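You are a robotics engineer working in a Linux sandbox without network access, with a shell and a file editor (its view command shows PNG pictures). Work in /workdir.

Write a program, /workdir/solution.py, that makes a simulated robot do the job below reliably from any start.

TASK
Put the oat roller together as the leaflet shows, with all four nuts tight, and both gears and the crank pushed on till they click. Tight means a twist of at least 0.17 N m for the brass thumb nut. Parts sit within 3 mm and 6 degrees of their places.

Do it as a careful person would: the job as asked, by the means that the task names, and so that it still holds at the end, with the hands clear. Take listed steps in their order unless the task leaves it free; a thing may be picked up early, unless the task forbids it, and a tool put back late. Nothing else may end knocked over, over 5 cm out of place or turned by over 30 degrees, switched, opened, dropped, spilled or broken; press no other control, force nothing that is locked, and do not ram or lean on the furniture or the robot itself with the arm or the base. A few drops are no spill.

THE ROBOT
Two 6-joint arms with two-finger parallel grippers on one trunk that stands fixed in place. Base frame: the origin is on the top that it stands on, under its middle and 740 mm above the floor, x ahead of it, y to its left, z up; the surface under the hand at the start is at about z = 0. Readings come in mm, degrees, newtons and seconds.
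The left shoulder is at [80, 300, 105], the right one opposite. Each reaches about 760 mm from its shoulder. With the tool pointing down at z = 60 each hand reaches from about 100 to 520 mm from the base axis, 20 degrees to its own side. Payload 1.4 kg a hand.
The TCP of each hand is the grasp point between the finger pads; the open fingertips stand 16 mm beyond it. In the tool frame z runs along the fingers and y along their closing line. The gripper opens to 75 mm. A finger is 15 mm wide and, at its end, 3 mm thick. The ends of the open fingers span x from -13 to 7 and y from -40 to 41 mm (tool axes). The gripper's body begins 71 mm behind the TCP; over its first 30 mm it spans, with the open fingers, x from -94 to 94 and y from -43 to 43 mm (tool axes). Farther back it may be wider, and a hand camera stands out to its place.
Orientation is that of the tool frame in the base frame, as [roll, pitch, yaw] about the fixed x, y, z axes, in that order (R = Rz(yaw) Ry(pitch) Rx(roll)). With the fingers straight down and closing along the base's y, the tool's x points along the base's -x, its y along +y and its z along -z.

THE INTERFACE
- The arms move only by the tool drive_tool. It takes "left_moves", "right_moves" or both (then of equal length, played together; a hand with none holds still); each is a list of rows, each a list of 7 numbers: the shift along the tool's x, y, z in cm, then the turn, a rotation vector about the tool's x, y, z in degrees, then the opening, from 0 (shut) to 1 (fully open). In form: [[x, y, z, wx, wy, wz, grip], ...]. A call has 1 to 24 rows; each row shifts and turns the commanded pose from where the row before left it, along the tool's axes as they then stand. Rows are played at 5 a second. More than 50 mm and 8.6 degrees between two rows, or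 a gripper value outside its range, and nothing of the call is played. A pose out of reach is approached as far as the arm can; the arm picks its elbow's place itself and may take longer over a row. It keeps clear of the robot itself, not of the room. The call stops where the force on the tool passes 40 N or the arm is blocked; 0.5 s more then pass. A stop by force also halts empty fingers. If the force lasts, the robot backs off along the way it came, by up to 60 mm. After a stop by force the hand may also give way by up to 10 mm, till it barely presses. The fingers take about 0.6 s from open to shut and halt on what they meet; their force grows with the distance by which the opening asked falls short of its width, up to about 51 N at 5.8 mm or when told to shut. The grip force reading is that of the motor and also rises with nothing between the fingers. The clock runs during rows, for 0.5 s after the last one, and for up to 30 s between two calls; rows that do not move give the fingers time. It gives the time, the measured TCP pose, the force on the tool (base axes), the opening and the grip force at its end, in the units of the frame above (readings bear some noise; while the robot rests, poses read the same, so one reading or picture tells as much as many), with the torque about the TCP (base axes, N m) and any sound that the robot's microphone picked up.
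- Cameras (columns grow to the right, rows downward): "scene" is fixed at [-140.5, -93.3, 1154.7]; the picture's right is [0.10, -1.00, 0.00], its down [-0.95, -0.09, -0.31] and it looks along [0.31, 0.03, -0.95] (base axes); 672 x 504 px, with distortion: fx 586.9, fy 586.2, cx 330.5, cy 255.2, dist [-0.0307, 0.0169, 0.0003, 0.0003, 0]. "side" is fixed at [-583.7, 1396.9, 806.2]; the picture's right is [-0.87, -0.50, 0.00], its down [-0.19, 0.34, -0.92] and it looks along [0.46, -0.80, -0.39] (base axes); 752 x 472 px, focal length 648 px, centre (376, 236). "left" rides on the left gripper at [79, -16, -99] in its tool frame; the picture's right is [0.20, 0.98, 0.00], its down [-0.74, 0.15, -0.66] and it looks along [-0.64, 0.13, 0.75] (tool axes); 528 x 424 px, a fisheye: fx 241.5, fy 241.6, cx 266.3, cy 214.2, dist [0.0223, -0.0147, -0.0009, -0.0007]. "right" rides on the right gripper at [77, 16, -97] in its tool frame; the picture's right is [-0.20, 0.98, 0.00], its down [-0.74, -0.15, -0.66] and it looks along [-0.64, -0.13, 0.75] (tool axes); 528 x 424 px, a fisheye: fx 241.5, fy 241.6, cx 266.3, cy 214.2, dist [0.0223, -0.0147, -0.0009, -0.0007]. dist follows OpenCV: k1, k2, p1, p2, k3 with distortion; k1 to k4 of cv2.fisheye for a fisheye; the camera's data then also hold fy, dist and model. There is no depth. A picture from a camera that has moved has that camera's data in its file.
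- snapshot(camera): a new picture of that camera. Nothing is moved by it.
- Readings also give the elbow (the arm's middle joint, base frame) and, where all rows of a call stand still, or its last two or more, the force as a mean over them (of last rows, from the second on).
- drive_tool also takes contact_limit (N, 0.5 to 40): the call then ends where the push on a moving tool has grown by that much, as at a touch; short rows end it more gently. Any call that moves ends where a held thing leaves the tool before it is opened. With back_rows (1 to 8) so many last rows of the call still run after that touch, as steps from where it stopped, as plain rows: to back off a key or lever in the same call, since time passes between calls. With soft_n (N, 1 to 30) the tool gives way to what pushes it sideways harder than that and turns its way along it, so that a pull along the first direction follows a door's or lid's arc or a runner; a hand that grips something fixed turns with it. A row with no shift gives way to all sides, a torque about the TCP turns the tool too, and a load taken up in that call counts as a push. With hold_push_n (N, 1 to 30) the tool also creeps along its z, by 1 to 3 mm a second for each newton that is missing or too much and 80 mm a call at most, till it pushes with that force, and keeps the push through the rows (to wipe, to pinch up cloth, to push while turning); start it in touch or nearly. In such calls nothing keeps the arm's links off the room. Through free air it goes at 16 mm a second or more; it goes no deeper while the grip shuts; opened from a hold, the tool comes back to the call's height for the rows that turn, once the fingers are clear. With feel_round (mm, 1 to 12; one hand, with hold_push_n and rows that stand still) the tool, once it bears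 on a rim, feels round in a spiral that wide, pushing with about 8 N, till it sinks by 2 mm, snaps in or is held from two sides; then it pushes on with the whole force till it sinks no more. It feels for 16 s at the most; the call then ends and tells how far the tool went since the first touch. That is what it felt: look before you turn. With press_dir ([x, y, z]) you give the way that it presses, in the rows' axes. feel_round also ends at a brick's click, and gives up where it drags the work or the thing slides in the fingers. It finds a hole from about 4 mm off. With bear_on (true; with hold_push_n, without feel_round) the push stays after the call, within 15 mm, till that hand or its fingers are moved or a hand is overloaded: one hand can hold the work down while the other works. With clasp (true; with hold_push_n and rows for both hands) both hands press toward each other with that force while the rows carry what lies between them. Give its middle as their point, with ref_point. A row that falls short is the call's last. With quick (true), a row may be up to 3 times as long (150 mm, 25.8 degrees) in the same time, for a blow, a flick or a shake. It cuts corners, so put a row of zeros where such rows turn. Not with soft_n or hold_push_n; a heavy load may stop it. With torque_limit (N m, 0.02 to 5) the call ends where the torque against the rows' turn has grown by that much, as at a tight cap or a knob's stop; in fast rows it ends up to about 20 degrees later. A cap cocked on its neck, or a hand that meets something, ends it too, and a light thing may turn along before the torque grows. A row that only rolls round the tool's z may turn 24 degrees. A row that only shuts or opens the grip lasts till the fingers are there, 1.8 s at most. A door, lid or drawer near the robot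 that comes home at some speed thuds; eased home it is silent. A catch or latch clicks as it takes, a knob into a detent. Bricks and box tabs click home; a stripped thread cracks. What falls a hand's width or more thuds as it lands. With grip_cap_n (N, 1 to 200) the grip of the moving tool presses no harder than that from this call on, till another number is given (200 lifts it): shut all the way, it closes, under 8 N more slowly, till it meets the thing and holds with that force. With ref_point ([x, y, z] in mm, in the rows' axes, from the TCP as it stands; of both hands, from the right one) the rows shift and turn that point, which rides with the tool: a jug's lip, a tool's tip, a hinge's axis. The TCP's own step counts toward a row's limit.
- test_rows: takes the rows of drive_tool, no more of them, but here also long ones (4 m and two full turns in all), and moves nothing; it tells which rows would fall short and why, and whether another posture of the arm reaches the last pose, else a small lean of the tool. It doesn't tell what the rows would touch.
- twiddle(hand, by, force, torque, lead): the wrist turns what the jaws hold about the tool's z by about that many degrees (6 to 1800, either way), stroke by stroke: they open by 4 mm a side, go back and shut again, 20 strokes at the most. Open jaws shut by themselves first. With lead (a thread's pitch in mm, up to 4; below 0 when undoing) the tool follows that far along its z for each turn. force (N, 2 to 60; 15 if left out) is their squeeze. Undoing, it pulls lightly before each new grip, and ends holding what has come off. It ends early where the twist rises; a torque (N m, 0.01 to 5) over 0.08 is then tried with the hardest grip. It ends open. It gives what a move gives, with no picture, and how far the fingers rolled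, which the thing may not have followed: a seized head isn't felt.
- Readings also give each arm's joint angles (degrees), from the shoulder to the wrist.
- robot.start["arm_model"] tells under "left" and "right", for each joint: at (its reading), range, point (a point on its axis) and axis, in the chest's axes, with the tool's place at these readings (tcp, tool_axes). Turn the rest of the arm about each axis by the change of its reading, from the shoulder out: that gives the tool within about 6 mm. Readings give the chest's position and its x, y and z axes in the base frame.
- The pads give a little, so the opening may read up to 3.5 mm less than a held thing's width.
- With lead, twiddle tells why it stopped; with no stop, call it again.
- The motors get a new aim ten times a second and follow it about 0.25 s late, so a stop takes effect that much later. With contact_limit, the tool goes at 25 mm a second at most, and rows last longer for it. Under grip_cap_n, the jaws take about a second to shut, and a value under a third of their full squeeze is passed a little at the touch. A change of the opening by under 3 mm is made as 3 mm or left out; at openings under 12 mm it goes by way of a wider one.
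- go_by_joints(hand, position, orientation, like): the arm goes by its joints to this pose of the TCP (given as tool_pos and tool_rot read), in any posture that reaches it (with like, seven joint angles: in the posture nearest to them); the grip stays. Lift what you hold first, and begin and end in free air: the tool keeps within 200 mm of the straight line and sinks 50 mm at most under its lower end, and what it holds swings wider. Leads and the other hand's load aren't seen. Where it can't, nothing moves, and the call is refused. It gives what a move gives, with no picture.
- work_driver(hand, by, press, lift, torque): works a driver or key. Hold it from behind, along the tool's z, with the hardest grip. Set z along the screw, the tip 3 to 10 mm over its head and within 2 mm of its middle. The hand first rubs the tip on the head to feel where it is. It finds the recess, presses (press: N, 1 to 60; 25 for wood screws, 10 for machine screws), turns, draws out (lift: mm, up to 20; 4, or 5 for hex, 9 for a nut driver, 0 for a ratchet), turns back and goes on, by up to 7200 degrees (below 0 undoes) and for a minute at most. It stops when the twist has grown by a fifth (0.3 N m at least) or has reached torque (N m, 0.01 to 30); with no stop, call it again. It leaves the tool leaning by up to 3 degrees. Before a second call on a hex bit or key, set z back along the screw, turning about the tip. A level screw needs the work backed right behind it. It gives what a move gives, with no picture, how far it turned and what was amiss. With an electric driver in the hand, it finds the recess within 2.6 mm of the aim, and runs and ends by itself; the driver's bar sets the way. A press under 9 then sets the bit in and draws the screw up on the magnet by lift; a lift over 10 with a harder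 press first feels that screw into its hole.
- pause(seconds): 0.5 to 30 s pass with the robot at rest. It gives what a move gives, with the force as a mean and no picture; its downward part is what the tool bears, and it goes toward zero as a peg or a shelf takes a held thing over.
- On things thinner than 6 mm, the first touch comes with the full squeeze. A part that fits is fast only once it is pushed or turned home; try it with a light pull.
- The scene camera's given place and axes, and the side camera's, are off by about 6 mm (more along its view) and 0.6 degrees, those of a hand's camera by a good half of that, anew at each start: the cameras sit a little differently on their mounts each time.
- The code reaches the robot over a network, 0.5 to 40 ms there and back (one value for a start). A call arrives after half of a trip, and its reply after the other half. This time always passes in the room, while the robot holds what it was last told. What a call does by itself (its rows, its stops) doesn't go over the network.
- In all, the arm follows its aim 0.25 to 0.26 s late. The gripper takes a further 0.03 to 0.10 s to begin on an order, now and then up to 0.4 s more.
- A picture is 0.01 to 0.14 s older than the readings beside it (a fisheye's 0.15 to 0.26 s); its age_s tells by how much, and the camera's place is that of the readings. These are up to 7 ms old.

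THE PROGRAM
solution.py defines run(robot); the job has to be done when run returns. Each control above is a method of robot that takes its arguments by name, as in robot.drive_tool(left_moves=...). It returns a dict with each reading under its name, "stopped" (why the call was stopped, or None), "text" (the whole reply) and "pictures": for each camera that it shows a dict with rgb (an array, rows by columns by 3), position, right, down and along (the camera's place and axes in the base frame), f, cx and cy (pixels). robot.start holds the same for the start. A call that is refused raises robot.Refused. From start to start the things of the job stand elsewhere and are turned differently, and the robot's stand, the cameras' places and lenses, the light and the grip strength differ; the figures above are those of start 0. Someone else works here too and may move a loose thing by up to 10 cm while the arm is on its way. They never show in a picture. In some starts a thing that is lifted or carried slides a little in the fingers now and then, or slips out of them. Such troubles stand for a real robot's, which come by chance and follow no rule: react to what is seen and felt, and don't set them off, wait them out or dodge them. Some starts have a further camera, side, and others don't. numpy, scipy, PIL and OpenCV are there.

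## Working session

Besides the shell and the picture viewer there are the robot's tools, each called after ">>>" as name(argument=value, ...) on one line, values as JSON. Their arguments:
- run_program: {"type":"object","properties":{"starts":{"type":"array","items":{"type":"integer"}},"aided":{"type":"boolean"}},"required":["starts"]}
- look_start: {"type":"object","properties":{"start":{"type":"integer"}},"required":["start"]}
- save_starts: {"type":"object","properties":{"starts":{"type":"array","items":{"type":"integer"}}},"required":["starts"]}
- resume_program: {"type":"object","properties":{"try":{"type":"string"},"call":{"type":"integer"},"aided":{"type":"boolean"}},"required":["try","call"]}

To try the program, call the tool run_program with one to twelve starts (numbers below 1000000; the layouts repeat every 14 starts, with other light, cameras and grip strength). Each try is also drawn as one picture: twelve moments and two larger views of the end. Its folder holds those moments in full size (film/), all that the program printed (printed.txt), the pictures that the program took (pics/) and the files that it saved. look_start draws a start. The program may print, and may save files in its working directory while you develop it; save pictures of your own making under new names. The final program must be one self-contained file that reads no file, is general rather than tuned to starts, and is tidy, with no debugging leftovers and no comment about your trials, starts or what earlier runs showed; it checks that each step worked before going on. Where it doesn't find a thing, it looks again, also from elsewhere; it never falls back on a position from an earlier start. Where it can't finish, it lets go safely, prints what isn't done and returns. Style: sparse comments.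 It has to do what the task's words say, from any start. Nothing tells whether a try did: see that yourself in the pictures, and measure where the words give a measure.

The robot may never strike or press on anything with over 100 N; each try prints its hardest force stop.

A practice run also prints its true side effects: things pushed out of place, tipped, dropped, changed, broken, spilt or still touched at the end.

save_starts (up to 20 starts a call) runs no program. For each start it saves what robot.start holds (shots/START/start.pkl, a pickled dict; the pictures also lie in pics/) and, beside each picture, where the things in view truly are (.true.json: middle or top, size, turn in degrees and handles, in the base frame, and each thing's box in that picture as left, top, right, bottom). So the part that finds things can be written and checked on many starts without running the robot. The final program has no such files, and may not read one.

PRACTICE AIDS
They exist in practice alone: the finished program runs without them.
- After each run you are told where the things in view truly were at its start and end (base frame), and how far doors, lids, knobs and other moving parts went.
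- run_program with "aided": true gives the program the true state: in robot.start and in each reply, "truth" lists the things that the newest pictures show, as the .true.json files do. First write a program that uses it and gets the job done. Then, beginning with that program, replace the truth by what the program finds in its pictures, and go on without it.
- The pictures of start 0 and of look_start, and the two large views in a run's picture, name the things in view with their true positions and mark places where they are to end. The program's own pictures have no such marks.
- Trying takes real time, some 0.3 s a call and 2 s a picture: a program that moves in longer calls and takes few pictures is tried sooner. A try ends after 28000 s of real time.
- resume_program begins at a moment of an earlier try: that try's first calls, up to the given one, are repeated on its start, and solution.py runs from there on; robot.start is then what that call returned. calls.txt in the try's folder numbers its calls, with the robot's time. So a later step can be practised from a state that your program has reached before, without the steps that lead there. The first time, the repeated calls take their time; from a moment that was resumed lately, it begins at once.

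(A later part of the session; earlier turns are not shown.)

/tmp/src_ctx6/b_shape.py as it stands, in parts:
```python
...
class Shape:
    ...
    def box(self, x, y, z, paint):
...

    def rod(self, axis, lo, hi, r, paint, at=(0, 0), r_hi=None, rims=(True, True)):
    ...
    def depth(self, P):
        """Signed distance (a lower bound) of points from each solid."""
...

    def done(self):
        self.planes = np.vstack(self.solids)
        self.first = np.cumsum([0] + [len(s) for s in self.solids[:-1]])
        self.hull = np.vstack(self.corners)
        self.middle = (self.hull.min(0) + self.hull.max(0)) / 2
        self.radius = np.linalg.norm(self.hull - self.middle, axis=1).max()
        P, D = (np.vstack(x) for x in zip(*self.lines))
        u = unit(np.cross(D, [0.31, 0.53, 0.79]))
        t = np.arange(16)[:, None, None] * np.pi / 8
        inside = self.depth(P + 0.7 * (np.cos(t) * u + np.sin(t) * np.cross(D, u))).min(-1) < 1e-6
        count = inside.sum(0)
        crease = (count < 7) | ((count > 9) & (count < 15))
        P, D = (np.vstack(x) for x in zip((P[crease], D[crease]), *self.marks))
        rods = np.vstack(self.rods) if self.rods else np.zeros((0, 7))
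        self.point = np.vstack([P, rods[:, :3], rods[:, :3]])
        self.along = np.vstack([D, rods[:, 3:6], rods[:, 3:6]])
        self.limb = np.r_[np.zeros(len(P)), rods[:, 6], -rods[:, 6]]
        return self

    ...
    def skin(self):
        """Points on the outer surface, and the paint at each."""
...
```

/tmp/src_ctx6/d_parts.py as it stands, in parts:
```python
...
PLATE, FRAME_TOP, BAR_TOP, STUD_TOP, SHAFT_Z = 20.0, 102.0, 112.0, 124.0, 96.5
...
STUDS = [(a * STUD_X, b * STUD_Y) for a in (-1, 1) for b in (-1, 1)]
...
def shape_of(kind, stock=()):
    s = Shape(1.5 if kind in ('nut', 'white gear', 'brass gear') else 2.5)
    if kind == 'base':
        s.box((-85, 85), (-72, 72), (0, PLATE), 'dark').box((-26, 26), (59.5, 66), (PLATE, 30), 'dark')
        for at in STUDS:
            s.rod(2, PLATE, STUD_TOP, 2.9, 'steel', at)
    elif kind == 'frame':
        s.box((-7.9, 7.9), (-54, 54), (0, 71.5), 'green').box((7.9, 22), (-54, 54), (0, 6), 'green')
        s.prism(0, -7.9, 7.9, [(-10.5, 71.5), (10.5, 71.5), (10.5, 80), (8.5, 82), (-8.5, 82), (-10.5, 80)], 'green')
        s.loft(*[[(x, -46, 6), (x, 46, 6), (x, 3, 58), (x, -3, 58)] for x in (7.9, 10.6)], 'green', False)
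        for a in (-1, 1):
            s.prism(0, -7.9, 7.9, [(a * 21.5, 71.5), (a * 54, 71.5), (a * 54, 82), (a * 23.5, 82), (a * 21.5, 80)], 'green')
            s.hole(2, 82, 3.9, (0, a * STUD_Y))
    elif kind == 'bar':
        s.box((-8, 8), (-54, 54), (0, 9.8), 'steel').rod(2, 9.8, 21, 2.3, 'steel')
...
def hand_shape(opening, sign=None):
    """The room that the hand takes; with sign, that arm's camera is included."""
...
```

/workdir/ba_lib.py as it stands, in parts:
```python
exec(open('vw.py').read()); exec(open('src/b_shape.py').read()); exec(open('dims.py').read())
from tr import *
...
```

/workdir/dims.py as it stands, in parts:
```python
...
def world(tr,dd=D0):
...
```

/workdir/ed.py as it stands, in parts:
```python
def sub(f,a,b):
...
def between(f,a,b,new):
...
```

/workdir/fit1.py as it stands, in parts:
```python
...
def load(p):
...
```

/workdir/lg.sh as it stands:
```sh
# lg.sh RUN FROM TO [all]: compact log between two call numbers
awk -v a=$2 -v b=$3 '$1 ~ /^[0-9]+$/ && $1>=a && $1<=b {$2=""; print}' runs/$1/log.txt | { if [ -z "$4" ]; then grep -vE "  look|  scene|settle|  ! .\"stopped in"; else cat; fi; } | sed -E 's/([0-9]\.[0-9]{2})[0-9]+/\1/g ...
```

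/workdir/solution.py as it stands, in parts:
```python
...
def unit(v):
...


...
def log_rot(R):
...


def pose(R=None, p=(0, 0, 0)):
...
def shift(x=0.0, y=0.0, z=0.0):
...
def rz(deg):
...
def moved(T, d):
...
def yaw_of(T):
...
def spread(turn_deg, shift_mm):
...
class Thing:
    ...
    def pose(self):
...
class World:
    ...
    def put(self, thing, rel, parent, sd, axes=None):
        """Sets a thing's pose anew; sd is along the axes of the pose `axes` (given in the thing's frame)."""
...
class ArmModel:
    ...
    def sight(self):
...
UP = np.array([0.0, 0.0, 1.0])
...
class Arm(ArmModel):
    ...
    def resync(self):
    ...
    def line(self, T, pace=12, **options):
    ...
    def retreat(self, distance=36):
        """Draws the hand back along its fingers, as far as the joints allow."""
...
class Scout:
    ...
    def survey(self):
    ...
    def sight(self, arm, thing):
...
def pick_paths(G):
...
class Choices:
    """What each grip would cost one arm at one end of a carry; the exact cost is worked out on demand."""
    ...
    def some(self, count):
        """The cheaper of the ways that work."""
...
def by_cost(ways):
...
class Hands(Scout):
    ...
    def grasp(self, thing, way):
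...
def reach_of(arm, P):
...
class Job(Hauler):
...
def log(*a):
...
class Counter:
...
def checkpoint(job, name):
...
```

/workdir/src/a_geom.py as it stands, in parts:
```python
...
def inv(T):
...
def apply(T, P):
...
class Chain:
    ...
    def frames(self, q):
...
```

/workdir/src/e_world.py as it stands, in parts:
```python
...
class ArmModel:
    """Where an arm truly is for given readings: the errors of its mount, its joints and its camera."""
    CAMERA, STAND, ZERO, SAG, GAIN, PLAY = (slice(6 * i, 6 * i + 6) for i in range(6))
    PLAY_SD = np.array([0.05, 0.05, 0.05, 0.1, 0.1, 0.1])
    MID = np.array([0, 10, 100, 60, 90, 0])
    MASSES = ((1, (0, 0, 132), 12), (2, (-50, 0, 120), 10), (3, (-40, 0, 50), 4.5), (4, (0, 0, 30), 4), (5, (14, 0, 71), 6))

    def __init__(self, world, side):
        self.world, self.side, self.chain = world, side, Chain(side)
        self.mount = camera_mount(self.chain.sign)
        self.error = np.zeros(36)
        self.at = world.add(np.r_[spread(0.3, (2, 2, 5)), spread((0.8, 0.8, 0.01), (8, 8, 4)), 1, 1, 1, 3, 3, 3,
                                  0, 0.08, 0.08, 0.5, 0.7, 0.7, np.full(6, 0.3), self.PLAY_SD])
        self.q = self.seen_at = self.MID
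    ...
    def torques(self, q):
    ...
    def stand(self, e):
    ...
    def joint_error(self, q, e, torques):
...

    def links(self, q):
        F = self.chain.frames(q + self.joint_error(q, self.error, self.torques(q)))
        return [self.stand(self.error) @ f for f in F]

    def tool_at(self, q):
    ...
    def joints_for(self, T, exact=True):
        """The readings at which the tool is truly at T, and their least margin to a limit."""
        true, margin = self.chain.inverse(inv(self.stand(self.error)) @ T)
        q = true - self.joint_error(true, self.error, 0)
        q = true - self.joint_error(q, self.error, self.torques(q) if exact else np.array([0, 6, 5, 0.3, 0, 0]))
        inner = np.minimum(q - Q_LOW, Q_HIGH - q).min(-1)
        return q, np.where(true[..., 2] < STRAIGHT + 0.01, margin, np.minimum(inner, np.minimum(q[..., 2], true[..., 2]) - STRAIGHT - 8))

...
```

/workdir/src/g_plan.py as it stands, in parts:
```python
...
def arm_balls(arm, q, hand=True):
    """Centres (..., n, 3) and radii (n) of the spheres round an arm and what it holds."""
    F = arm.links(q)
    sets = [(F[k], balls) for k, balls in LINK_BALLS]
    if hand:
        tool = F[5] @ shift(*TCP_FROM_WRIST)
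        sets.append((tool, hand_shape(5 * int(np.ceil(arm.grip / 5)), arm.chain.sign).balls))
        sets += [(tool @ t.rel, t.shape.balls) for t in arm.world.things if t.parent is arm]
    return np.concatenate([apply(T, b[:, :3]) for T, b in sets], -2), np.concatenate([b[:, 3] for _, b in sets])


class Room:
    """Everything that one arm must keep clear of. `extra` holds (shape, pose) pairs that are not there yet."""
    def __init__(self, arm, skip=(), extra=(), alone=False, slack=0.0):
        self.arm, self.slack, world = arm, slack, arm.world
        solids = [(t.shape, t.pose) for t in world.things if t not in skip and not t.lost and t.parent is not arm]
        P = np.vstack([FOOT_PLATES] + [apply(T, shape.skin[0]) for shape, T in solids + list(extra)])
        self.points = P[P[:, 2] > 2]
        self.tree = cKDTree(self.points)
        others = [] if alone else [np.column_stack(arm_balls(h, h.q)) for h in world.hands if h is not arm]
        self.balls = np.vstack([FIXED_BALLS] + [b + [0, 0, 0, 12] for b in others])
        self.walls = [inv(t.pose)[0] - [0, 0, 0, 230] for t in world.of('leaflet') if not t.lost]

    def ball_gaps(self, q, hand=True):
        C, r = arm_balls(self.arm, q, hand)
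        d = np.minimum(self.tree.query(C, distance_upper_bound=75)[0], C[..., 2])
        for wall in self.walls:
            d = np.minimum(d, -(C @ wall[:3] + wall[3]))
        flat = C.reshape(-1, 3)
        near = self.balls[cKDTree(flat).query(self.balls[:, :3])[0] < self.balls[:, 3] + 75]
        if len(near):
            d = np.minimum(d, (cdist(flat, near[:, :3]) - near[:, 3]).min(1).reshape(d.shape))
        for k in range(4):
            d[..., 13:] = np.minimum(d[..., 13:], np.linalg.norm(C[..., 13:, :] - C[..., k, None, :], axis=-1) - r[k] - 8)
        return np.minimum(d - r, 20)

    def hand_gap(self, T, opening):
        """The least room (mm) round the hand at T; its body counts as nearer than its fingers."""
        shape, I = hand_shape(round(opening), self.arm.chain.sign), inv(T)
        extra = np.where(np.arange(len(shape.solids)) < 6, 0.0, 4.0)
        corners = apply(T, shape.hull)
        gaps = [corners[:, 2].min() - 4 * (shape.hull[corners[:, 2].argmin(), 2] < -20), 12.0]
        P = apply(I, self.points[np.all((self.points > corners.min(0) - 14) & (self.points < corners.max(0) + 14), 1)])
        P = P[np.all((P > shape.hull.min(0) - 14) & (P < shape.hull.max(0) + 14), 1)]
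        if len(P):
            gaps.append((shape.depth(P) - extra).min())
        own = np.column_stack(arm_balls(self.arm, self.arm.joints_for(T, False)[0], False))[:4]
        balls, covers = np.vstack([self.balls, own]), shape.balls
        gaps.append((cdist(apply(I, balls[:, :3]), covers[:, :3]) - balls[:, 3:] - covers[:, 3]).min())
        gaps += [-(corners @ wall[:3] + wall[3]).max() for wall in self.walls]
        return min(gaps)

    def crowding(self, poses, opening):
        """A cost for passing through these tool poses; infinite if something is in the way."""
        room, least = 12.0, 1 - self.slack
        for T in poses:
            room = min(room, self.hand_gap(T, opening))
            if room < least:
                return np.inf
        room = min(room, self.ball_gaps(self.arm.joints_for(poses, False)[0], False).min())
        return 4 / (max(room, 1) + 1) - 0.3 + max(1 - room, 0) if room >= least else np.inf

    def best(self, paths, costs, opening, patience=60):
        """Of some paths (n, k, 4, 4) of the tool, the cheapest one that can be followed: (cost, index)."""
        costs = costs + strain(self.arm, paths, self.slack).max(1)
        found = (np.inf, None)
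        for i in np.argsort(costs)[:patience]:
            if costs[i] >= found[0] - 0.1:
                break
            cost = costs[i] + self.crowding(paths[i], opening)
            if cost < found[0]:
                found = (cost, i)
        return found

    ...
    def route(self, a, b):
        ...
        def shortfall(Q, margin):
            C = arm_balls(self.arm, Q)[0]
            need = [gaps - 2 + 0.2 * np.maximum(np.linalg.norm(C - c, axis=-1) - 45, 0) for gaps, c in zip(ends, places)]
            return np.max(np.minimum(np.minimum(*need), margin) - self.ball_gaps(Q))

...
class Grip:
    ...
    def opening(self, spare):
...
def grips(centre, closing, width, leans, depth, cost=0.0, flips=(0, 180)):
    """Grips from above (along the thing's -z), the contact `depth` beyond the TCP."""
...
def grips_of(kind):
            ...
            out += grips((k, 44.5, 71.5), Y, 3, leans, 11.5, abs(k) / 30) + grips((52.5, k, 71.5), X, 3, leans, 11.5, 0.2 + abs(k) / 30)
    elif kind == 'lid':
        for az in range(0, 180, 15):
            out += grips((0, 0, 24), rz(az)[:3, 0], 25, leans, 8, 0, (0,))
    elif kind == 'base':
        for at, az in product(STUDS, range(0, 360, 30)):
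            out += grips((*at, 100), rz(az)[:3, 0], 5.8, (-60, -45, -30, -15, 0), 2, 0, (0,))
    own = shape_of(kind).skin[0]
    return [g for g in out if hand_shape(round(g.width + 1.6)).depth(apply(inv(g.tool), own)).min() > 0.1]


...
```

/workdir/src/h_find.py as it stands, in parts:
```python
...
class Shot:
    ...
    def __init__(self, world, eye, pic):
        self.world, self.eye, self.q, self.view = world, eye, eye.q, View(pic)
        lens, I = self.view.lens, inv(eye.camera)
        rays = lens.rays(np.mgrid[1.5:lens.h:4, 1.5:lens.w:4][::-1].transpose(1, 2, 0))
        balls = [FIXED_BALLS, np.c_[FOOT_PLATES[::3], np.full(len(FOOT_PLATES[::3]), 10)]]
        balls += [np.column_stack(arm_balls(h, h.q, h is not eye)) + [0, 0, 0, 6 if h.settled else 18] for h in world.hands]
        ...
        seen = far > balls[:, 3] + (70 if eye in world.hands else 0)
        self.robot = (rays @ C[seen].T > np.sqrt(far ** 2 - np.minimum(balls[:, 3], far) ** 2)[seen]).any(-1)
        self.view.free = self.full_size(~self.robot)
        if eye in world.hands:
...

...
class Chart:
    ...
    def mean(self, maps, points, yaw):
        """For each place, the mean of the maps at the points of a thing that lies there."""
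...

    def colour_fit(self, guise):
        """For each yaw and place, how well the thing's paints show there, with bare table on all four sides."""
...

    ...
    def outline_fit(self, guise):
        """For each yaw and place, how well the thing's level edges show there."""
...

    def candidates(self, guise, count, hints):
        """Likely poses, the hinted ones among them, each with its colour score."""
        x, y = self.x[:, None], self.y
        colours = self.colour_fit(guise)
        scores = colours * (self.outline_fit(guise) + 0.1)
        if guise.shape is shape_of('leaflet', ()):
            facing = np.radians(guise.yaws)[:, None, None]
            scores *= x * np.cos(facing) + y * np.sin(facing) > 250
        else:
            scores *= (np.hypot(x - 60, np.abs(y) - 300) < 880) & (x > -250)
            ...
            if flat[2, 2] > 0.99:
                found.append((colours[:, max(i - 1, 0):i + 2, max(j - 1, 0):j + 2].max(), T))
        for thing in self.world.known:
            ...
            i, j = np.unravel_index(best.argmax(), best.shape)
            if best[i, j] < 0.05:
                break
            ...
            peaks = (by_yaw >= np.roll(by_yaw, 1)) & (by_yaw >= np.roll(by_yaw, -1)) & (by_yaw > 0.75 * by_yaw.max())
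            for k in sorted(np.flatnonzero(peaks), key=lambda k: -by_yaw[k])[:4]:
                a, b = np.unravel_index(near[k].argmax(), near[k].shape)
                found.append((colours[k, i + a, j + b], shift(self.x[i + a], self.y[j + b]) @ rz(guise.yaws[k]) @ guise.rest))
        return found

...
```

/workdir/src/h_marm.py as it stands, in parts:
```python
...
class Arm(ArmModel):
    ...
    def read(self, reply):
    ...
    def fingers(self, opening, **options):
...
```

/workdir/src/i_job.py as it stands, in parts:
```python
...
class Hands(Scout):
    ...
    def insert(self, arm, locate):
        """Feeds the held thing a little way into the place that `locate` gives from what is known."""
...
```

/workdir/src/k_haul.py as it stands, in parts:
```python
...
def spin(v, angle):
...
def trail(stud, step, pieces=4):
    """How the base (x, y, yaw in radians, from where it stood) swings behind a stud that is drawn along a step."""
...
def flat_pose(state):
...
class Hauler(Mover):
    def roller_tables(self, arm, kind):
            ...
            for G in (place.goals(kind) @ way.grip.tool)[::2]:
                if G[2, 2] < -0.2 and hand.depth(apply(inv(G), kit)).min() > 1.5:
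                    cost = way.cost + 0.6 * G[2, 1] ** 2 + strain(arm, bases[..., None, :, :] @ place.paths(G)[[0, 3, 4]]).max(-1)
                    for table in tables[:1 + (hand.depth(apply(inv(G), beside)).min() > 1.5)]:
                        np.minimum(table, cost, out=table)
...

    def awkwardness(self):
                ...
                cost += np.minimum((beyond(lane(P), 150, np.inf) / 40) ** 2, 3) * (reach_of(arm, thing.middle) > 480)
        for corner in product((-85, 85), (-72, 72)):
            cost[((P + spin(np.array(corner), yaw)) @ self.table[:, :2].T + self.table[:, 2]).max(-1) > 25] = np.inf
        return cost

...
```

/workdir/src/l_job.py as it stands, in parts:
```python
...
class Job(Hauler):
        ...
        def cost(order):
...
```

```bash
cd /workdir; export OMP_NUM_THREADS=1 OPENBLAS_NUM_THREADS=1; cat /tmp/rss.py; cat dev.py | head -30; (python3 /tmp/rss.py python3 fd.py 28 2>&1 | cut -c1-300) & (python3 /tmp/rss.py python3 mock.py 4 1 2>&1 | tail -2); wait
```

```text
import sys, resource, subprocess
subprocess.run(sys.argv[1:]); print('peak MB', resource.getrusage(resource.RUSAGE_CHILDREN).ru_maxrss / 1024)
import glob,pickle,time,json,sys
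for f in sorted(glob.glob('/workdir/src/*.py')): exec(compile(open(f).read(),f,'exec'))
from tr import *
np.set_printoptions(suppress=True,linewidth=200,precision=2,legacy='1.25')
exec(open('/workdir/truthpose.py').read())
def T_of(o,s): return pose(Rotation.from_euler('xyz',o[s+'_tool_rot'],degrees=True).as_matrix(),o[s+'_tool_pos'])
def tile(ims,n):
    ims=list(ims)
    while len(ims)%n: ims.append(ims[0]*0)
    return np.vstack([np.hstack(ims[i:i+n]) for i in range(0,len(ims),n)])
def gam(im,g=0.7): return (255*(im/255.)**g).astype(np.uint8)
28 scene 13s bas:5/0 lea:534,154,0 lid:4/0 hop:5/0 fra:3/1 fra:5/0 cra:3/0 flu:3/0 bla:4/0 box:7/2 cra:3/0 bar:6/0 bar:6/0 whi:4/0 bra:4/0 nut:3/0 nut:111/0 nut:8/0 nut:6/0 SURE bas 0.36 fra 0.62 fra 0.56 cra 0.58 box 0.23
28 all   22s bas:5/0 lea:535,154,0 lid:4/1 hop:5/0 fra:4/0 fra:4/0 cra:4/1 flu:4/1 bla:4/1 box:7/0 cra:2/1 bar:5/1 bar:5/0 whi:3/0 bra:4/0 nut:6/0 nut:4/0 nut:111/0 nut:6/0 SURE bas 0.32 fra 0.68 fra 0.65 cra 0.50 box 0.38
peak MB 518.8046875
DONE pics 160 rows 3660 calls 392 cpu 120
peak MB 419.08984375
```

```bash
cd /workdir; cp -r src /tmp/src_r1; python3 - <<'EOF'
import sys; sys.path.insert(0,'/workdir')
from ed import *
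import os; os.chdir('/workdir')
print(open('ed.py').read())
EOF
grep -h "TRUTH base" runs/022_start50/log.txt runs/022_start46/log.txt runs/022_start53/log.txt | cut -c1-220; for s in 42 43 46 47 49 50 52 53; do echo $s $(grep -c . runs/022_start$s/log.txt) $(grep -E "STEP (OK|FAILED)" runs/022_start$s/log.txt | awk '{printf "%s:%s:%s:%s ",$1,$2,$4,$6}'); done
```

```text
def sub(f,a,b):
    f='/workdir/src/'+f if '/' not in f else f
    s=open(f).read(); assert s.count(a)==1,(f,s.count(a),a); open(f,'w').write(s.replace(a,b))
def between(f,a,b,new):
    f='/workdir/src/'+f if '/' not in f else f
    s=open(f).read(); assert s.count(a)==1,(f,s.count(a),a); i=s.index(a); j=s.index(b,i) if b else len(s); open(f,'w').write(s[:i]+new+s[j:])

132 1185 TRUTH base [ 430. -168.] -109 fra[46.8 -0.8 61. ]0
170 1384 TRUTH base [ 430. -168.] -109 fra[46.8 -0.8 61. ]0 fra[-46.5  -0.1  61. ]179
223 1579 TRUTH base [ 430. -168.] -109 box[ 0.7 -8.2 40. ]-1
248 1675 TRUTH base [ 430. -168.] -109 flu[ 13.1 -16.6  96. ]-91
273 1793 TRUTH base [ 430. -168.] -109 bla[ 5.2 15.5 97. ]-91
310 1954 TRUTH base [ 430. -168.] -109 bar[-39.5   1.2 113. ]-1
336 2048 TRUTH base [ 430. -168.] -109 bar[-39.5   1.2 113. ]-1 bar[ 39.2  -0.2 113. ]0
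527 2876 TRUTH base [ 432. -166.] -108 bra[ 53.  -17.5  96. ]-91
688 3414 TRUTH base [ 432. -166.] -108
717 3494 TRUTH base [ 432. -166.] -108 hop[  0.  -0. 150.]179
768 3623 TRUTH base [ 432. -166.] -108 lid[  0.  -0. 199.]-1
114 1148 TRUTH base [ 235. -102.] 82 fra[47.4  0.6 61. ]-1
167 1382 TRUTH base [ 235. -102.] 82 fra[47.4  0.6 61. ]-1 fra[-46.7   1.5  61. ]-180
178 1389 TRUTH base [ 397. -185.] -107 fra[-46.8  -0.7  61. ]-180
222 1566 TRUTH base [ 397. -185.] -107 fra[-46.8  -0.7  61. ]-180 fra[47.1 -0.2 61. ]0
42 450 16:455:OK:clock 79:915:OK:clock 126:1156:OK:frame 158:1293:OK:frame 342:2070:FAILED:box 593:3039:FAILED:fluted
43 918 16:471:OK:clock 88:988:OK:clock 127:1173:OK:frame 188:1465:OK:frame 338:2239:OK:box 360:2354:OK:black 388:2469:OK:fluted 412:2522:OK:bar 445:2635:OK:bar 452:3061:FAILED:white 1009:6111:FAILED:brass
46 481 16:308:OK:clock 90:1035:OK:clock 114:1148:OK:frame 167:1382:OK:frame 394:2441:FAILED:box 646:3347:FAILED:fluted
47 425 16:467:OK:clock 17:672:OK:clock 58:864:OK:frame 103:1070:OK:frame 255:1878:FAILED:box 513:2904:FAILED:black
49 263 18:648:OK:clock 296:1767:OK:clock 308:1809:FAILED:frame
50 686 14:124:OK:clock 109:1067:OK:clock 132:1185:OK:frame 170:1384:OK:frame 223:1579:OK:box 248:1675:OK:fluted 273:1793:OK:black 310:1954:OK:bar 336:2048:OK:bar 468:2650:FAILED:white 527:2876:OK:brass 688:3414:OK:crank 717:3494:OK:hopper 768:3623:OK:lid
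52 562 16:488:OK:clock 152:1284:OK:clock 223:1646:OK:frame 292:1993:OK:frame 462:2616:FAILED:box 702:3509:FAILED:fluted
53 482 14:421:OK:clock 133:1154:OK:clock 178:1389:OK:frame 222:1566:OK:frame 407:2446:FAILED:box 635:3295:FAILED:fluted
```

```bash
cd /workdir; W=230 sh lg.sh 022_start49 60 130; python3 - <<'EOF'
import pickle,numpy as np
L=pickle.load(open('/workdir/layouts.pkl','rb'))
for i in sorted(L):
    T=[T for k,T in L[i] if k=='base'][0]
    print(i,np.round(T[:2,3]),round(np.degrees(np.arctan2(T[1,0],T[0,0]))),[round(np.hypot(T[0,3]-60,T[1,3]-s*300)) for s in (1,-1)])
EOF
```

```text
64  lift 16 5.8 [0.39 3.55 5.65] [ -3.46 -4.51 -14.82] [ 0.14 -0.18 -0.03] 0.9
65  lift 19 5.8 [0.78 5.97 6.48] [ -1.12 -0.73 -12.4 ] [0.09 0.15 0.06] 1.4
66  lift 22 5.8 [1.98 9.81 9.12] [ 4.81 3.06 -16.91] [-0.05 0.06 -0.02] 2.2
67  ! [' the force on the tool passed its limit at 40 N (the readings are from after the stop); the commanded pose is now the measured one']
67  hauled 5.8 [ 91.24 -43.3 -0.98] [11.2 4.9 -4.4] [-0.24 0.04 -0.08] 9.9  the force on the tool passed its limit at 40 N (the readings are from after the stop); the commanded pose is now the measured one
71  after [ 686.84 -104.15 36.34] [ 687.1 -104.06 37.52] 0.72 planned [593.53 -68.55 28.35] stud [-39. 42.] step [-36.84 114.2 ]
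72  GONE white gear False 0.12 [ 353. -359. 6.]
73  find white gear --
75  find white gear [ 353. -359.] 0 1.00
75  ROUTE 9.0 [41, 43, 103, 37, 80] from [ 687.5 -104.45 37.47] to [332.48 -5.25 101.35] 2.5 2.4 []
75  PICK base right [ 687. -104. 0.] tool z [ 0.7 0.09 -0.71] x [-0.7 -0.09 -0.71] centre [-39. 42. 100.] cost 0.67 2.46 6
82  lift 16 5.8 [0.09 3.96 5.06] [ 1.53 -0.39 -13.45] [-0.03 -0.09 -0.03] 0.8
83  lift 19 5.8 [0.59 3.97 5.96] [ 6.6 2.31 -12.65] [-0.11 0.05 -0.03] 1.0
84  lift 22 5.8 [0.79 4.39 7.04] [ 3.06 0.28 -16.28] [-0.11 0.06 0. ] 1.2
85  lift 25 5.8 [2.5 6.93 9.08] [ 8.26 3.24 -14.46] [-0.19 0.17 -0.08] 1.9
86  ! [' the force on the tool passed its limit at 40 N (the readings are from after the stop); the commanded pose is now the measured one']
86  hauled 5.8 [117.25 -12.76 -1.45] [ 0.4 -1.1 -11.2] [ 0.02 -0.2 0. ] 4.1  the force on the tool passed its limit at 40 N (the readings are from after the stop); the commanded pose is now the measured one
90  after [ 686.86 -100.1 34.64] [ 687.29 -101.23 35.86] 0.61 planned [570.1 -84.83 37.2 ] stud [-39. 42.] step [-81.65 87.94]
91  ROUTE 9.1 [41, 43, 105, 104, 93] from [ 687.49 -101.37 35.84] to [336.55 -52.99 95.4 ] 2.5 2.4 []
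91  PICK base right [ 687. -101. 0.] tool z [ 0.7 0.07 -0.71] x [-0.7 -0.07 -0.71] centre [-39. 42. 100.] cost 0.67 2.59 6
98  lift 16 5.8 [0.1 3.97 5.13] [ 5.43 1.34 -10.77] [-0.14 0.05 -0.07] 1.1
99  lift 19 5.8 [0.29 3.97 5.95] [ -6.75 -3.74 -18.64] [ 0.03 -0.25 -0.03] 1.0
100  lift 22 5.8 [1.08 4.29 7.05] [ -8.1 -4.86 -21.95] [ 0. -0.1 -0.05] 1.1
101  lift 25 5.8 [2.27 6.22 8.61] [ 11.59 4.7 -13.75] [-0.21 0.21 0.02] 1.6
102  ! [' the force on the tool passed its limit at 40 N (the readings are from after the stop); the commanded pose is now the measured one']
102  hauled 5.8 [116.79 -16.79 -1.24] [ 1. -1.6 -10.2] [ 0.01 -0.21 -0.03] 4.4  the force on the tool passed its limit at 40 N (the readings are from after the stop); the commanded pose is now the measured one
106  after [686.99 -98.17 33.51] [687.69 -98.89 34.53] 0.55 planned [570.69 -79.22 35.73] stud [-39. 42.] step [-81.65 87.94]
107  ROUTE 8.2 [41, 43, 106, 101] from [687.85 -98.97 34.51] to [342.82 -47.96 96.31] 2.5 2.4 []
107  PICK base right [688. -99. -0.] tool z [ 0.58 0.4 -0.71] x [-0.58 -0.4 -0.71] centre [-39. 42. 100.] cost 0.67 2.75 6
118  lift 16 5.8 [0.41 2.36 5.49] [ -4.54 -4.22 -18.58] [ 0.17 -0.2 0.06] 0.6
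119  lift 19 5.8 [1.02 2.18 6.58] [ -1. -2.19 -17.01] [ 0.01 -0.12 0.02] 0.8
120  lift 22 5.8 [1.13 3.1 7.46] [ -1.62 -2.83 -19.13] [-0.02 -0.01 0.03] 1.1
121  lift 25 5.8 [2.99 9. 9.42] [ 15.82 4.17 -13.57] [-0.17 0.03 0. ] 2.6
122  ! [' the force on the tool passed its limit at 40 N (the readings are from after the stop); the commanded pose is now the measured one']
122  hauled 5.8 [118.01 -17.71 -1.34] [ 2.5 0.3 -10. ] [ 0.17 0.1 -0.01] 3.6  the force on the tool passed its limit at 40 N (the readings are from after the stop); the commanded pose is now the measured one
126  after [688.03 -92.87 31.65] [688.82 -95.74 31.37] 0.67 planned [570.73 -72.4 34.51] stud [-39. 42.] step [-81.65 87.94]
127  ROUTE 9.2 [44, 106, 101, 80] from [688.87 -94.93 31.45] to [353.75 -23.57 136.43] 2.8 2.4 []
127  PICK base right [689. -95. 0.] tool z [ 0.6 0.37 -0.71] x [-0.6 -0.37 -0.71] centre [-39. 42. 100.] cost 0.67 2.64 6
0 [ 205. -101.] 3 [426, 246]
1 [343. 227.] -125 [292, 598]
2 [ 230. -333.] -63 [655, 173]
3 [ 371. -335.] 164 [707, 313]
4 [ 277. -183.] 179 [530, 247]
5 [322. -45.] -84 [433, 366]
6 [ 347. -382.] 145 [740, 298]
7 [ 703. -115.] 42 [765, 669]
8 [ 239. -421.] 168 [743, 216]
9 [ 326. -174.] 47 [544, 294]
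10 [ 481. -222.] -42 [671, 428]
11 [ 288. -434.] -157 [769, 264]
12 [ 338. -169.] -45 [545, 307]
13 [498. -59.] 46 [566, 500]
```

```bash
cd /workdir; python3 - <<'EOF'
import sys; sys.path.insert(0,'/workdir')
from ed import *
# ---- memory
sub('h_find.py',"""        self.robot = (rays @ C[seen].T > np.sqrt(far ** 2 - np.minimum(balls[:, 3], far) ** 2)[seen]).any(-1)
""","""        limit = np.sqrt(far ** 2 - np.minimum(balls[:, 3], far) ** 2)[seen]
        self.robot = np.array([(row @ C[seen].T > limit).any(-1) for row in rays])
""")
between('h_find.py',"    def colour_fit(self, guise):","    def candidates","""    def fits(self, guise):
        \"\"\"For each yaw and place: how well the thing's paints show with bare table on all four sides, and its edges as well.\"\"\"
        @lru_cache(30)
        def across(level, sector):
            return np.ascontiguousarray((self.edges[level] * np.complex64(np.exp(-2j * np.pi * sector / 12))).real)

        P = self.paints
        around = np.maximum(P[:, 0], 0.7 * P[:, -1]) * (1 - 0.7 * P[:, np.bincount(guise.paint).argmax()])
        around += 0.5 * np.maximum(1 - 2 * P.max(1), 0) + 0.05
        around = np.maximum(around, around[0])
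        inner = [P[level, paint] for level, paint in zip(guise.level, guise.paint)]
        sides = [([around[level] for level in levels], points) for levels, points in zip(guise.outer_level, guise.outer)]
        colours, scores = np.zeros((2, len(guise.yaws), len(self.x), len(self.y)), np.uint8)
        for k, yaw in enumerate(guise.yaws):
            colour = self.mean(inner, guise.inner, yaw) * np.prod([self.mean(*side, yaw) for side in sides], 0) ** 0.25
            sectors = np.round((guise.edge_way + np.radians(yaw)) * 12 / np.pi).astype(int) % 12
            edges = self.mean(map(across, guise.edge_level, sectors), guise.edge, yaw) + 0.1
            colours[k], scores[k] = np.clip([200 * colour, 400 * colour * edges], 0, 255)
        return colours, scores

""")
sub('h_find.py',"""        colours = self.colour_fit(guise)
        scores = colours * (self.outline_fit(guise) + 0.1)
        if guise.shape is shape_of('leaflet', ()):
            facing = np.radians(guise.yaws)[:, None, None]
            scores *= x * np.cos(facing) + y * np.sin(facing) > 250
""","""        colours, scores = self.fits(guise)
        if guise.shape is shape_of('leaflet', ()):
            for layer, facing in zip(scores, np.radians(guise.yaws)):
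                layer *= x * np.cos(facing) + y * np.sin(facing) > 250
""")
sub('h_find.py',"found.append((colours[:, max(i - 1, 0):i + 2, max(j - 1, 0):j + 2].max(), T))","found.append((colours[:, max(i - 1, 0):i + 2, max(j - 1, 0):j + 2].max() / 200, T))")
sub('h_find.py',"if best[i, j] < 0.05:","if best[i, j] < 20:")
sub('h_find.py',"for k in sorted(np.flatnonzero(peaks), key=lambda k: -by_yaw[k])[:4]:","for k in sorted(np.flatnonzero(peaks), key=by_yaw.__getitem__, reverse=True)[:4]:")
sub('h_find.py',"found.append((colours[k, i + a, j + b], shift","found.append((colours[k, i + a, j + b] / 200, shift")
sub('k_haul.py',"""        for corner in product((-85, 85), (-72, 72)):
            cost[((P + spin(np.array(corner), yaw)) @ self.table[:, :2].T + self.table[:, 2]).max(-1) > 25] = np.inf
""","""        for corner, side in product(product((-85, 85), (-72, 72)), self.table):
            cost[P @ side[:2] + spin(np.array(corner), yaw) @ side[:2] + side[2] > 25] = np.inf
""")
# ---- base shape
sub('d_parts.py',"""        s.box((-85, 85), (-72, 72), (0, PLATE), 'dark').box((-26, 26), (59.5, 66), (PLATE, 30), 'dark')
        for at in STUDS:
            s.rod(2, PLATE, STUD_TOP, 2.9, 'steel', at)
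""","""        s.box((-85, 85), (-72, 72), (4, 18.8), 'dark').box((-26, 26), (59.5, 66), (18.8, 30), 'dark')
        for at in STUDS:
            s.rod(2, 18.8, STUD_TOP, 2.9, 'steel', at)
""")
# ---- speed
sub('e_world.py',"""        F = self.chain.frames(q + self.joint_error(q, self.error, self.torques(q)))
        return [self.stand(self.error) @ f for f in F]
""","""        torques, stand = self.torques(q) if exact else self.USUAL_TORQUES, self.stand(self.error)
        return [stand @ F for F in self.chain.frames(q + self.joint_error(q, self.error, torques))]
""")
sub('e_world.py',"    def links(self, q):","    def links(self, q, exact=True):")
sub('e_world.py',"self.torques(q) if exact else np.array([0, 6, 5, 0.3, 0, 0]))","self.torques(q) if exact else self.USUAL_TORQUES)")
sub('e_world.py',"    MID = np.array([0, 10, 100, 60, 90, 0])\n","    MID, USUAL_TORQUES = np.array([0, 10, 100, 60, 90, 0]), np.array([0, 6, 5, 0.3, 0, 0])\n")
sub('g_plan.py',"    F = arm.links(q)\n","    F = arm.links(q, False)\n")
sub('g_plan.py',"""        self.points = P[P[:, 2] > 2]
        self.tree = cKDTree(self.points)
""","""        P = P[P[:, 2] > 2]
        self.points = P[np.argsort(P[:, 1])]
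        self.columns, self.tree = self.points.T.copy(), cKDTree(self.points, balanced_tree=False)
""")
between('g_plan.py',"    def hand_gap(self","    def best(self","""    def hand_gap(self, T, opening):
        \"\"\"The least room (mm) round the hand at T; its body counts as nearer than its fingers.\"\"\"
        shape, I = hand_shape(round(opening), self.arm.chain.sign), inv(T)
        extra = np.where(np.arange(len(shape.solids)) < 6, 0.0, 4.0)
        corners = apply(T, shape.hull)
        low, high = corners.min(0) - 14, corners.max(0) + 14
        gaps = [corners[:, 2].min() - 4 * (shape.hull[corners[:, 2].argmin(), 2] < -20), 12.0]
        x, _, z = strip = self.columns[:, slice(*np.searchsorted(self.columns[1], (low[1], high[1])))]
        P = apply(I, strip.T[(x > low[0]) & (x < high[0]) & (z > low[2])])
        P = P[shape.near(P, 14)]
        if len(P):
            gaps.append((shape.depth(P) - extra).min())
        gaps += [-(corners @ wall[:3] + wall[3]).max() for wall in self.walls]
        return min(gaps)

    def crowding(self, poses, opening):
        \"\"\"A cost for passing through these tool poses; infinite if something is in the way.\"\"\"
        room, least = 12.0, 1 - self.slack
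        for T in poses:
            room = min(room, self.hand_gap(T, opening))
            if room < least:
                return np.inf
        C, r = arm_balls(self.arm, self.arm.joints_for(poses, False)[0], False)
        room, covers = min(room, self.gaps_round(C, r).min()), hand_shape(round(opening), self.arm.chain.sign).balls
        for T, links in zip(poses, C):
            balls = np.vstack([self.balls, np.c_[links[:4], r[:4]]])
            room = min(room, (cdist(balls[:, :3], apply(T, covers[:, :3])) - balls[:, 3:] - covers[:, 3]).min())
        return 4 / (max(room, 1) + 1) - 0.3 + max(1 - room, 0) if room >= least else np.inf

""")
sub('g_plan.py',"""    def ball_gaps(self, q, hand=True):
        C, r = arm_balls(self.arm, q, hand)
        d = np.minimum(self.tree.query(C, distance_upper_bound=75)[0], C[..., 2])
""","""    def ball_gaps(self, q):
        return self.gaps_round(*arm_balls(self.arm, q))

    def gaps_round(self, C, r):
        d = C[..., 2].copy()
        for group, reach in ((r > 25, 75), (r <= 25, 45)):
            d[..., group] = np.minimum(d[..., group], self.tree.query(C[..., group, :], distance_upper_bound=reach)[0])
""")
sub('g_plan.py',"""        near = self.balls[cKDTree(flat).query(self.balls[:, :3])[0] < self.balls[:, 3] + 75]
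""","""        near = self.balls[cKDTree(flat, balanced_tree=False).query(self.balls[:, :3], distance_upper_bound=160)[0] < self.balls[:, 3] + r.max() + 20]
""")
sub('g_plan.py',"""            C = arm_balls(self.arm, Q)[0]
""","""            C, r = arm_balls(self.arm, Q)
""")
sub('g_plan.py',"margin) - self.ball_gaps(Q))","margin) - self.gaps_round(C, r))")
sub('b_shape.py',"""    def done(self):
""","""    def near(self, P, margin):
        \"\"\"Which points lie within a margin of the box round some solid.\"\"\"
        found = np.zeros(len(P), bool)
        x, y, z = P.T
        for low, high in self.boxes + [[-margin], [margin]]:
            found |= (z > low[2]) & (z < high[2]) & (x > low[0]) & (x < high[0]) & (y > low[1]) & (y < high[1])
        return found

    def done(self):
        self.boxes = np.array([(corners.min(0), corners.max(0)) for corners in self.corners])
""")
EOF
grep -n "ball_gaps\|hand_gap" src/*.py | cut -c1-140; export OMP_NUM_THREADS=1 OPENBLAS_NUM_THREADS=1; sed -i "s/(Chart,'colour_fit'),(Chart,'outline_fit')/(Chart,'fits')/" mem1.py; sed -i "s/sort_stats('cumulative').print_stats(45)/sort_stats('tottime').print_stats(14)/" mem2.py; (python3 mem1.py > /tmp/mem1.txt 2>&1) & (python3 mem2.py > /tmp/mem2.txt 2>&1); wait; cut -c1-260 /tmp/mem1.txt; cut -c1-150 /tmp/mem2.txt
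```

```text
src/g_plan.py:43:    def ball_gaps(self, q):
src/g_plan.py:60:    def hand_gap(self, T, opening):
src/g_plan.py:79:            room = min(room, self.hand_gap(T, opening))
src/g_plan.py:115:        ends = self.ball_gaps(np.array([a, b]))
src/i_a_scout.py:30:            if room.ball_gaps(np.r_[yaw, PARKED][None]).min() < 15:
src/i_a_scout.py:82:                if Room(arm, alone=True).ball_gaps(q[None]).min() > 15:
{'VmHWM': 81, 'VmRSS': 81, 'RssAnon': 39}
   MEM __init__ 143 -> {'VmHWM': 216, 'VmRSS': 216, 'RssAnon': 168}
   MEM __init__ 221 -> {'VmHWM': 233, 'VmRSS': 195, 'RssAnon': 146}
   MEM __init__ 233 -> {'VmHWM': 272, 'VmRSS': 215, 'RssAnon': 165}
28 scene 13s bas:5/0 lea:533,154,0 lid:5/0 hop:6/0 fra:3/0 fra:4/0 cra:4/0 flu:3/0 bla:4/0 box:7/1 cra:3/0 bar:6/0 bar:6/1 whi:4/0 bra:4/0 nut:3/0 nut:111/0 nut:9/0 nut:6/0 SURE bas 0.35 fra 0.77 fra 0.56 cra 0.54 box 0.40
   MEM __init__ 272 -> {'VmHWM': 299, 'VmRSS': 299, 'RssAnon': 249}
   MEM fits 299 -> {'VmHWM': 311, 'VmRSS': 311, 'RssAnon': 261}
   MEM candidates 299 -> {'VmHWM': 311, 'VmRSS': 311, 'RssAnon': 261}
   MEM fits 311 -> {'VmHWM': 326, 'VmRSS': 326, 'RssAnon': 277}
   MEM candidates 311 -> {'VmHWM': 326, 'VmRSS': 326, 'RssAnon': 277}
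28 all   18s bas:5/0 lea:534,154,0 lid:5/1 hop:5/1 fra:4/1 fra:4/0 cra:4/1 flu:4/1 bla:4/1 box:6/0 cra:2/1 bar:6/1 bar:5/0 whi:3/0 bra:4/0 nut:6/0 nut:4/0 nut:112/0 nut:6/0 SURE bas 0.31 fra 0.68 fra 0.66 cra 0.51 box 0.44
{'VmHWM': 326, 'VmRSS': 224, 'RssAnon': 174}
{'VmHWM': 81, 'VmRSS': 81, 'RssAnon': 39}
   MEM roller_tables 138 -> {'VmHWM': 147, 'VmRSS': 147, 'RssAnon': 100}
   MEM roller_tables 147 -> {'VmHWM': 159, 'VmRSS': 159, 'RssAnon': 112}
   MEM roller_tables 162 -> {'VmHWM': 187, 'VmRSS': 187, 'RssAnon': 139}
   MEM awkwardness 138 -> {'VmHWM': 260, 'VmRSS': 110, 'RssAnon': 62}
{'VmHWM': 260, 'VmRSS': 159, 'RssAnon': 110}
         9097815 function calls (9074618 primitive calls) in 60.705 seconds

   Ordered by: internal time
   List reduced from 517 to 14 due to restriction <14>

   ncalls  tottime  percall  cumtime  percall filename:lineno(function)
     6063   11.065    0.002   13.112    0.002 /workdir/src/g_plan.py:46(gaps_round)
    15877    5.748    0.000    5.748    0.000 {method 'reduceat' of 'numpy.ufunc' objects}
    19079    5.372    0.000    5.408    0.000 /workdir/src/b_shape.py:65(near)
   333403    3.656    0.000    3.656    0.000 {method 'reduce' of 'numpy.ufunc' objects}
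    19079    3.339    0.000   16.931    0.001 /workdir/src/g_plan.py:60(hand_gap)
   104833    2.930    0.000    3.078    0.000 /workdir/src/a_geom.py:70(apply)
      363    2.845    0.008    5.182    0.014 /workdir/src/g_plan.py:32(__init__)
    15877    2.585    0.000    8.333    0.001 /workdir/src/b_shape.py:61(depth)
     2694    2.107    0.001    2.107    0.001 {method 'argsort' of 'numpy.ndarray' objects}
     6947    1.692    0.000    2.278    0.000 /workdir/src/a_geom.py:215(inverse)
    63737    0.586    0.000    0.659    0.000 /workdir/src/a_geom.py:43(turn)
        4    0.557    0.139    2.429    0.607 /workdir/src/k_haul.py:109(base_route)
```

```bash
cd /workdir; echo 'cat src/*.py truthpose.py ${1:-e.py} > solution.py' > mk.sh; python3 - <<'EOF'
import sys; sys.path.insert(0,'/workdir')
from ed import *
sub('k_haul.py',"""                if G[2, 2] < -0.2 and hand.depth(apply(inv(G), kit)).min() > 1.5:""","""                if G[2, 2] < -0.2 and hand.clears(apply(inv(G), kit), 1.5):""")
sub('k_haul.py',"""tables[:1 + (hand.depth(apply(inv(G), beside)).min() > 1.5)]""","""tables[:1 + hand.clears(apply(inv(G), beside), 1.5)]""")
sub('g_plan.py',"""hand_shape(round(g.width + 1.6)).depth(apply(inv(g.tool), own)).min() > 0.1]""","""hand_shape(round(g.width + 1.6)).clears(apply(inv(g.tool), own), 0.1)]""")
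sub('b_shape.py',"""    def done(self):
""","""    def clears(self, P, margin):
        return bool(np.all(self.depth(P[self.near(P, margin + 2)]) > margin))

    def done(self):
""")
EOF
cat > e_far.py <<'EOF'


def run(robot):
    robot = Counter(robot)
    job = Job(robot)
    number = int(os.getcwd().split('start')[-1])
    job.survey(); checkpoint(job, 'survey')
    base, arm = job.base, job.arms[1]
    plans = {63: [(-60, 25, 0), (-60, 33, 0), (-45, 33, 0)], 77: [(-72, 25, 0), (-60, 25, 55), (-45, 25, 65)], 91: [(-45, 25, 55), (-72, 31, 0), (-60, 18, 0)]}[number]
    for lean, lift, angle in plans:
        try:
            radial = unit((base.middle - arm.chain.foot) * [1, 1, 0])
            stud = min(STUDS, key=lambda s: apply(base.pose, (*s, 0)) @ radial)
            gs = [g for az in range(0, 360, 10) for g in grips((*stud, 100), rz(az)[:3, 0], 5.8, (lean,), 2, 0, (0,))]
            own = shape_of('base').skin[0]
            gs = [g for g in gs if hand_shape(8).clears(apply(inv(g.tool), own), 0.1)]
            room = Room(arm, (base,), [(base.shape, base.pose)], True)
            G = base.pose @ np.array([g.tool for g in gs])[:, None]
            way = by_cost(Choices(room, gs, pick_paths(G), (6, 4), 20 * (1 - unit(G[:, :, :3, 2] * [1, 1, 0]) @ radial)).some(5))[0]
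            log('VARIANT', lean, lift, angle, 'reach', reach_of(arm, apply(base.pose, (*stud, 0))))
            job.grasp(base, way); arm.fingers(0)
            B, point, tool = base.pose, apply(inv(arm.hold.tool), arm.hold.centre), inv(base.pose) @ arm.pose
            start, d = apply(arm.pose, point), apply(rz(-angle), -radial)
            ax = np.array([radial, np.cross(UP, radial), UP])
            log('q', arm.q)
            def show(tag): log(tag, 'at', ax @ (apply(arm.pose, point) - start), 'F', ax @ arm.force, round(np.linalg.norm(arm.force)), 'T', ax @ arm.torque, 'rot', ax @ np.degrees(log_rot(arm.pose[:3, :3] @ (B @ tool)[:3, :3].T)), arm.opening)
            for k in (0.5, 0.75, 1):
                push = point, 5 * k * d + lift * k * UP
                ok = arm.line(moved(B @ tool, 4 * UP), 3, trust=0, push=push); show('lift %d' % (lift * k))
            for s in range(5, 66, 5):
                ok = arm.line(moved(B @ tool, 4 * UP + s * d), 6, trust=0, push=push, rest=0); show('pull %d' % s)
                if not ok or (apply(arm.pose, point) - start) @ d > 16: break
            step = ((apply(arm.pose, point) - start) @ B[:3, :3])[:2]
            T = B @ flat_pose(trail(np.array(stud), step)[-1])
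            job.world.put(base, T, None, spread((0.05, 0.05, 4), (3, 3, 0.1)), shift(*stud))
            arm.line(T @ tool, 3, trust=0); arm.fingers(arm.hold.opening(way.spare)); arm.resync(); arm.retreat(42)
            job.sight(arm, base)
            log('moved', ax @ (base.pose[:3, 3] - B[:3, 3]), yaw_of(base.pose) - yaw_of(B))
        except Exception:
            log(traceback.format_exc()[-500:])
EOF
sh mk.sh e_far.py
```

```text
(no output)
```

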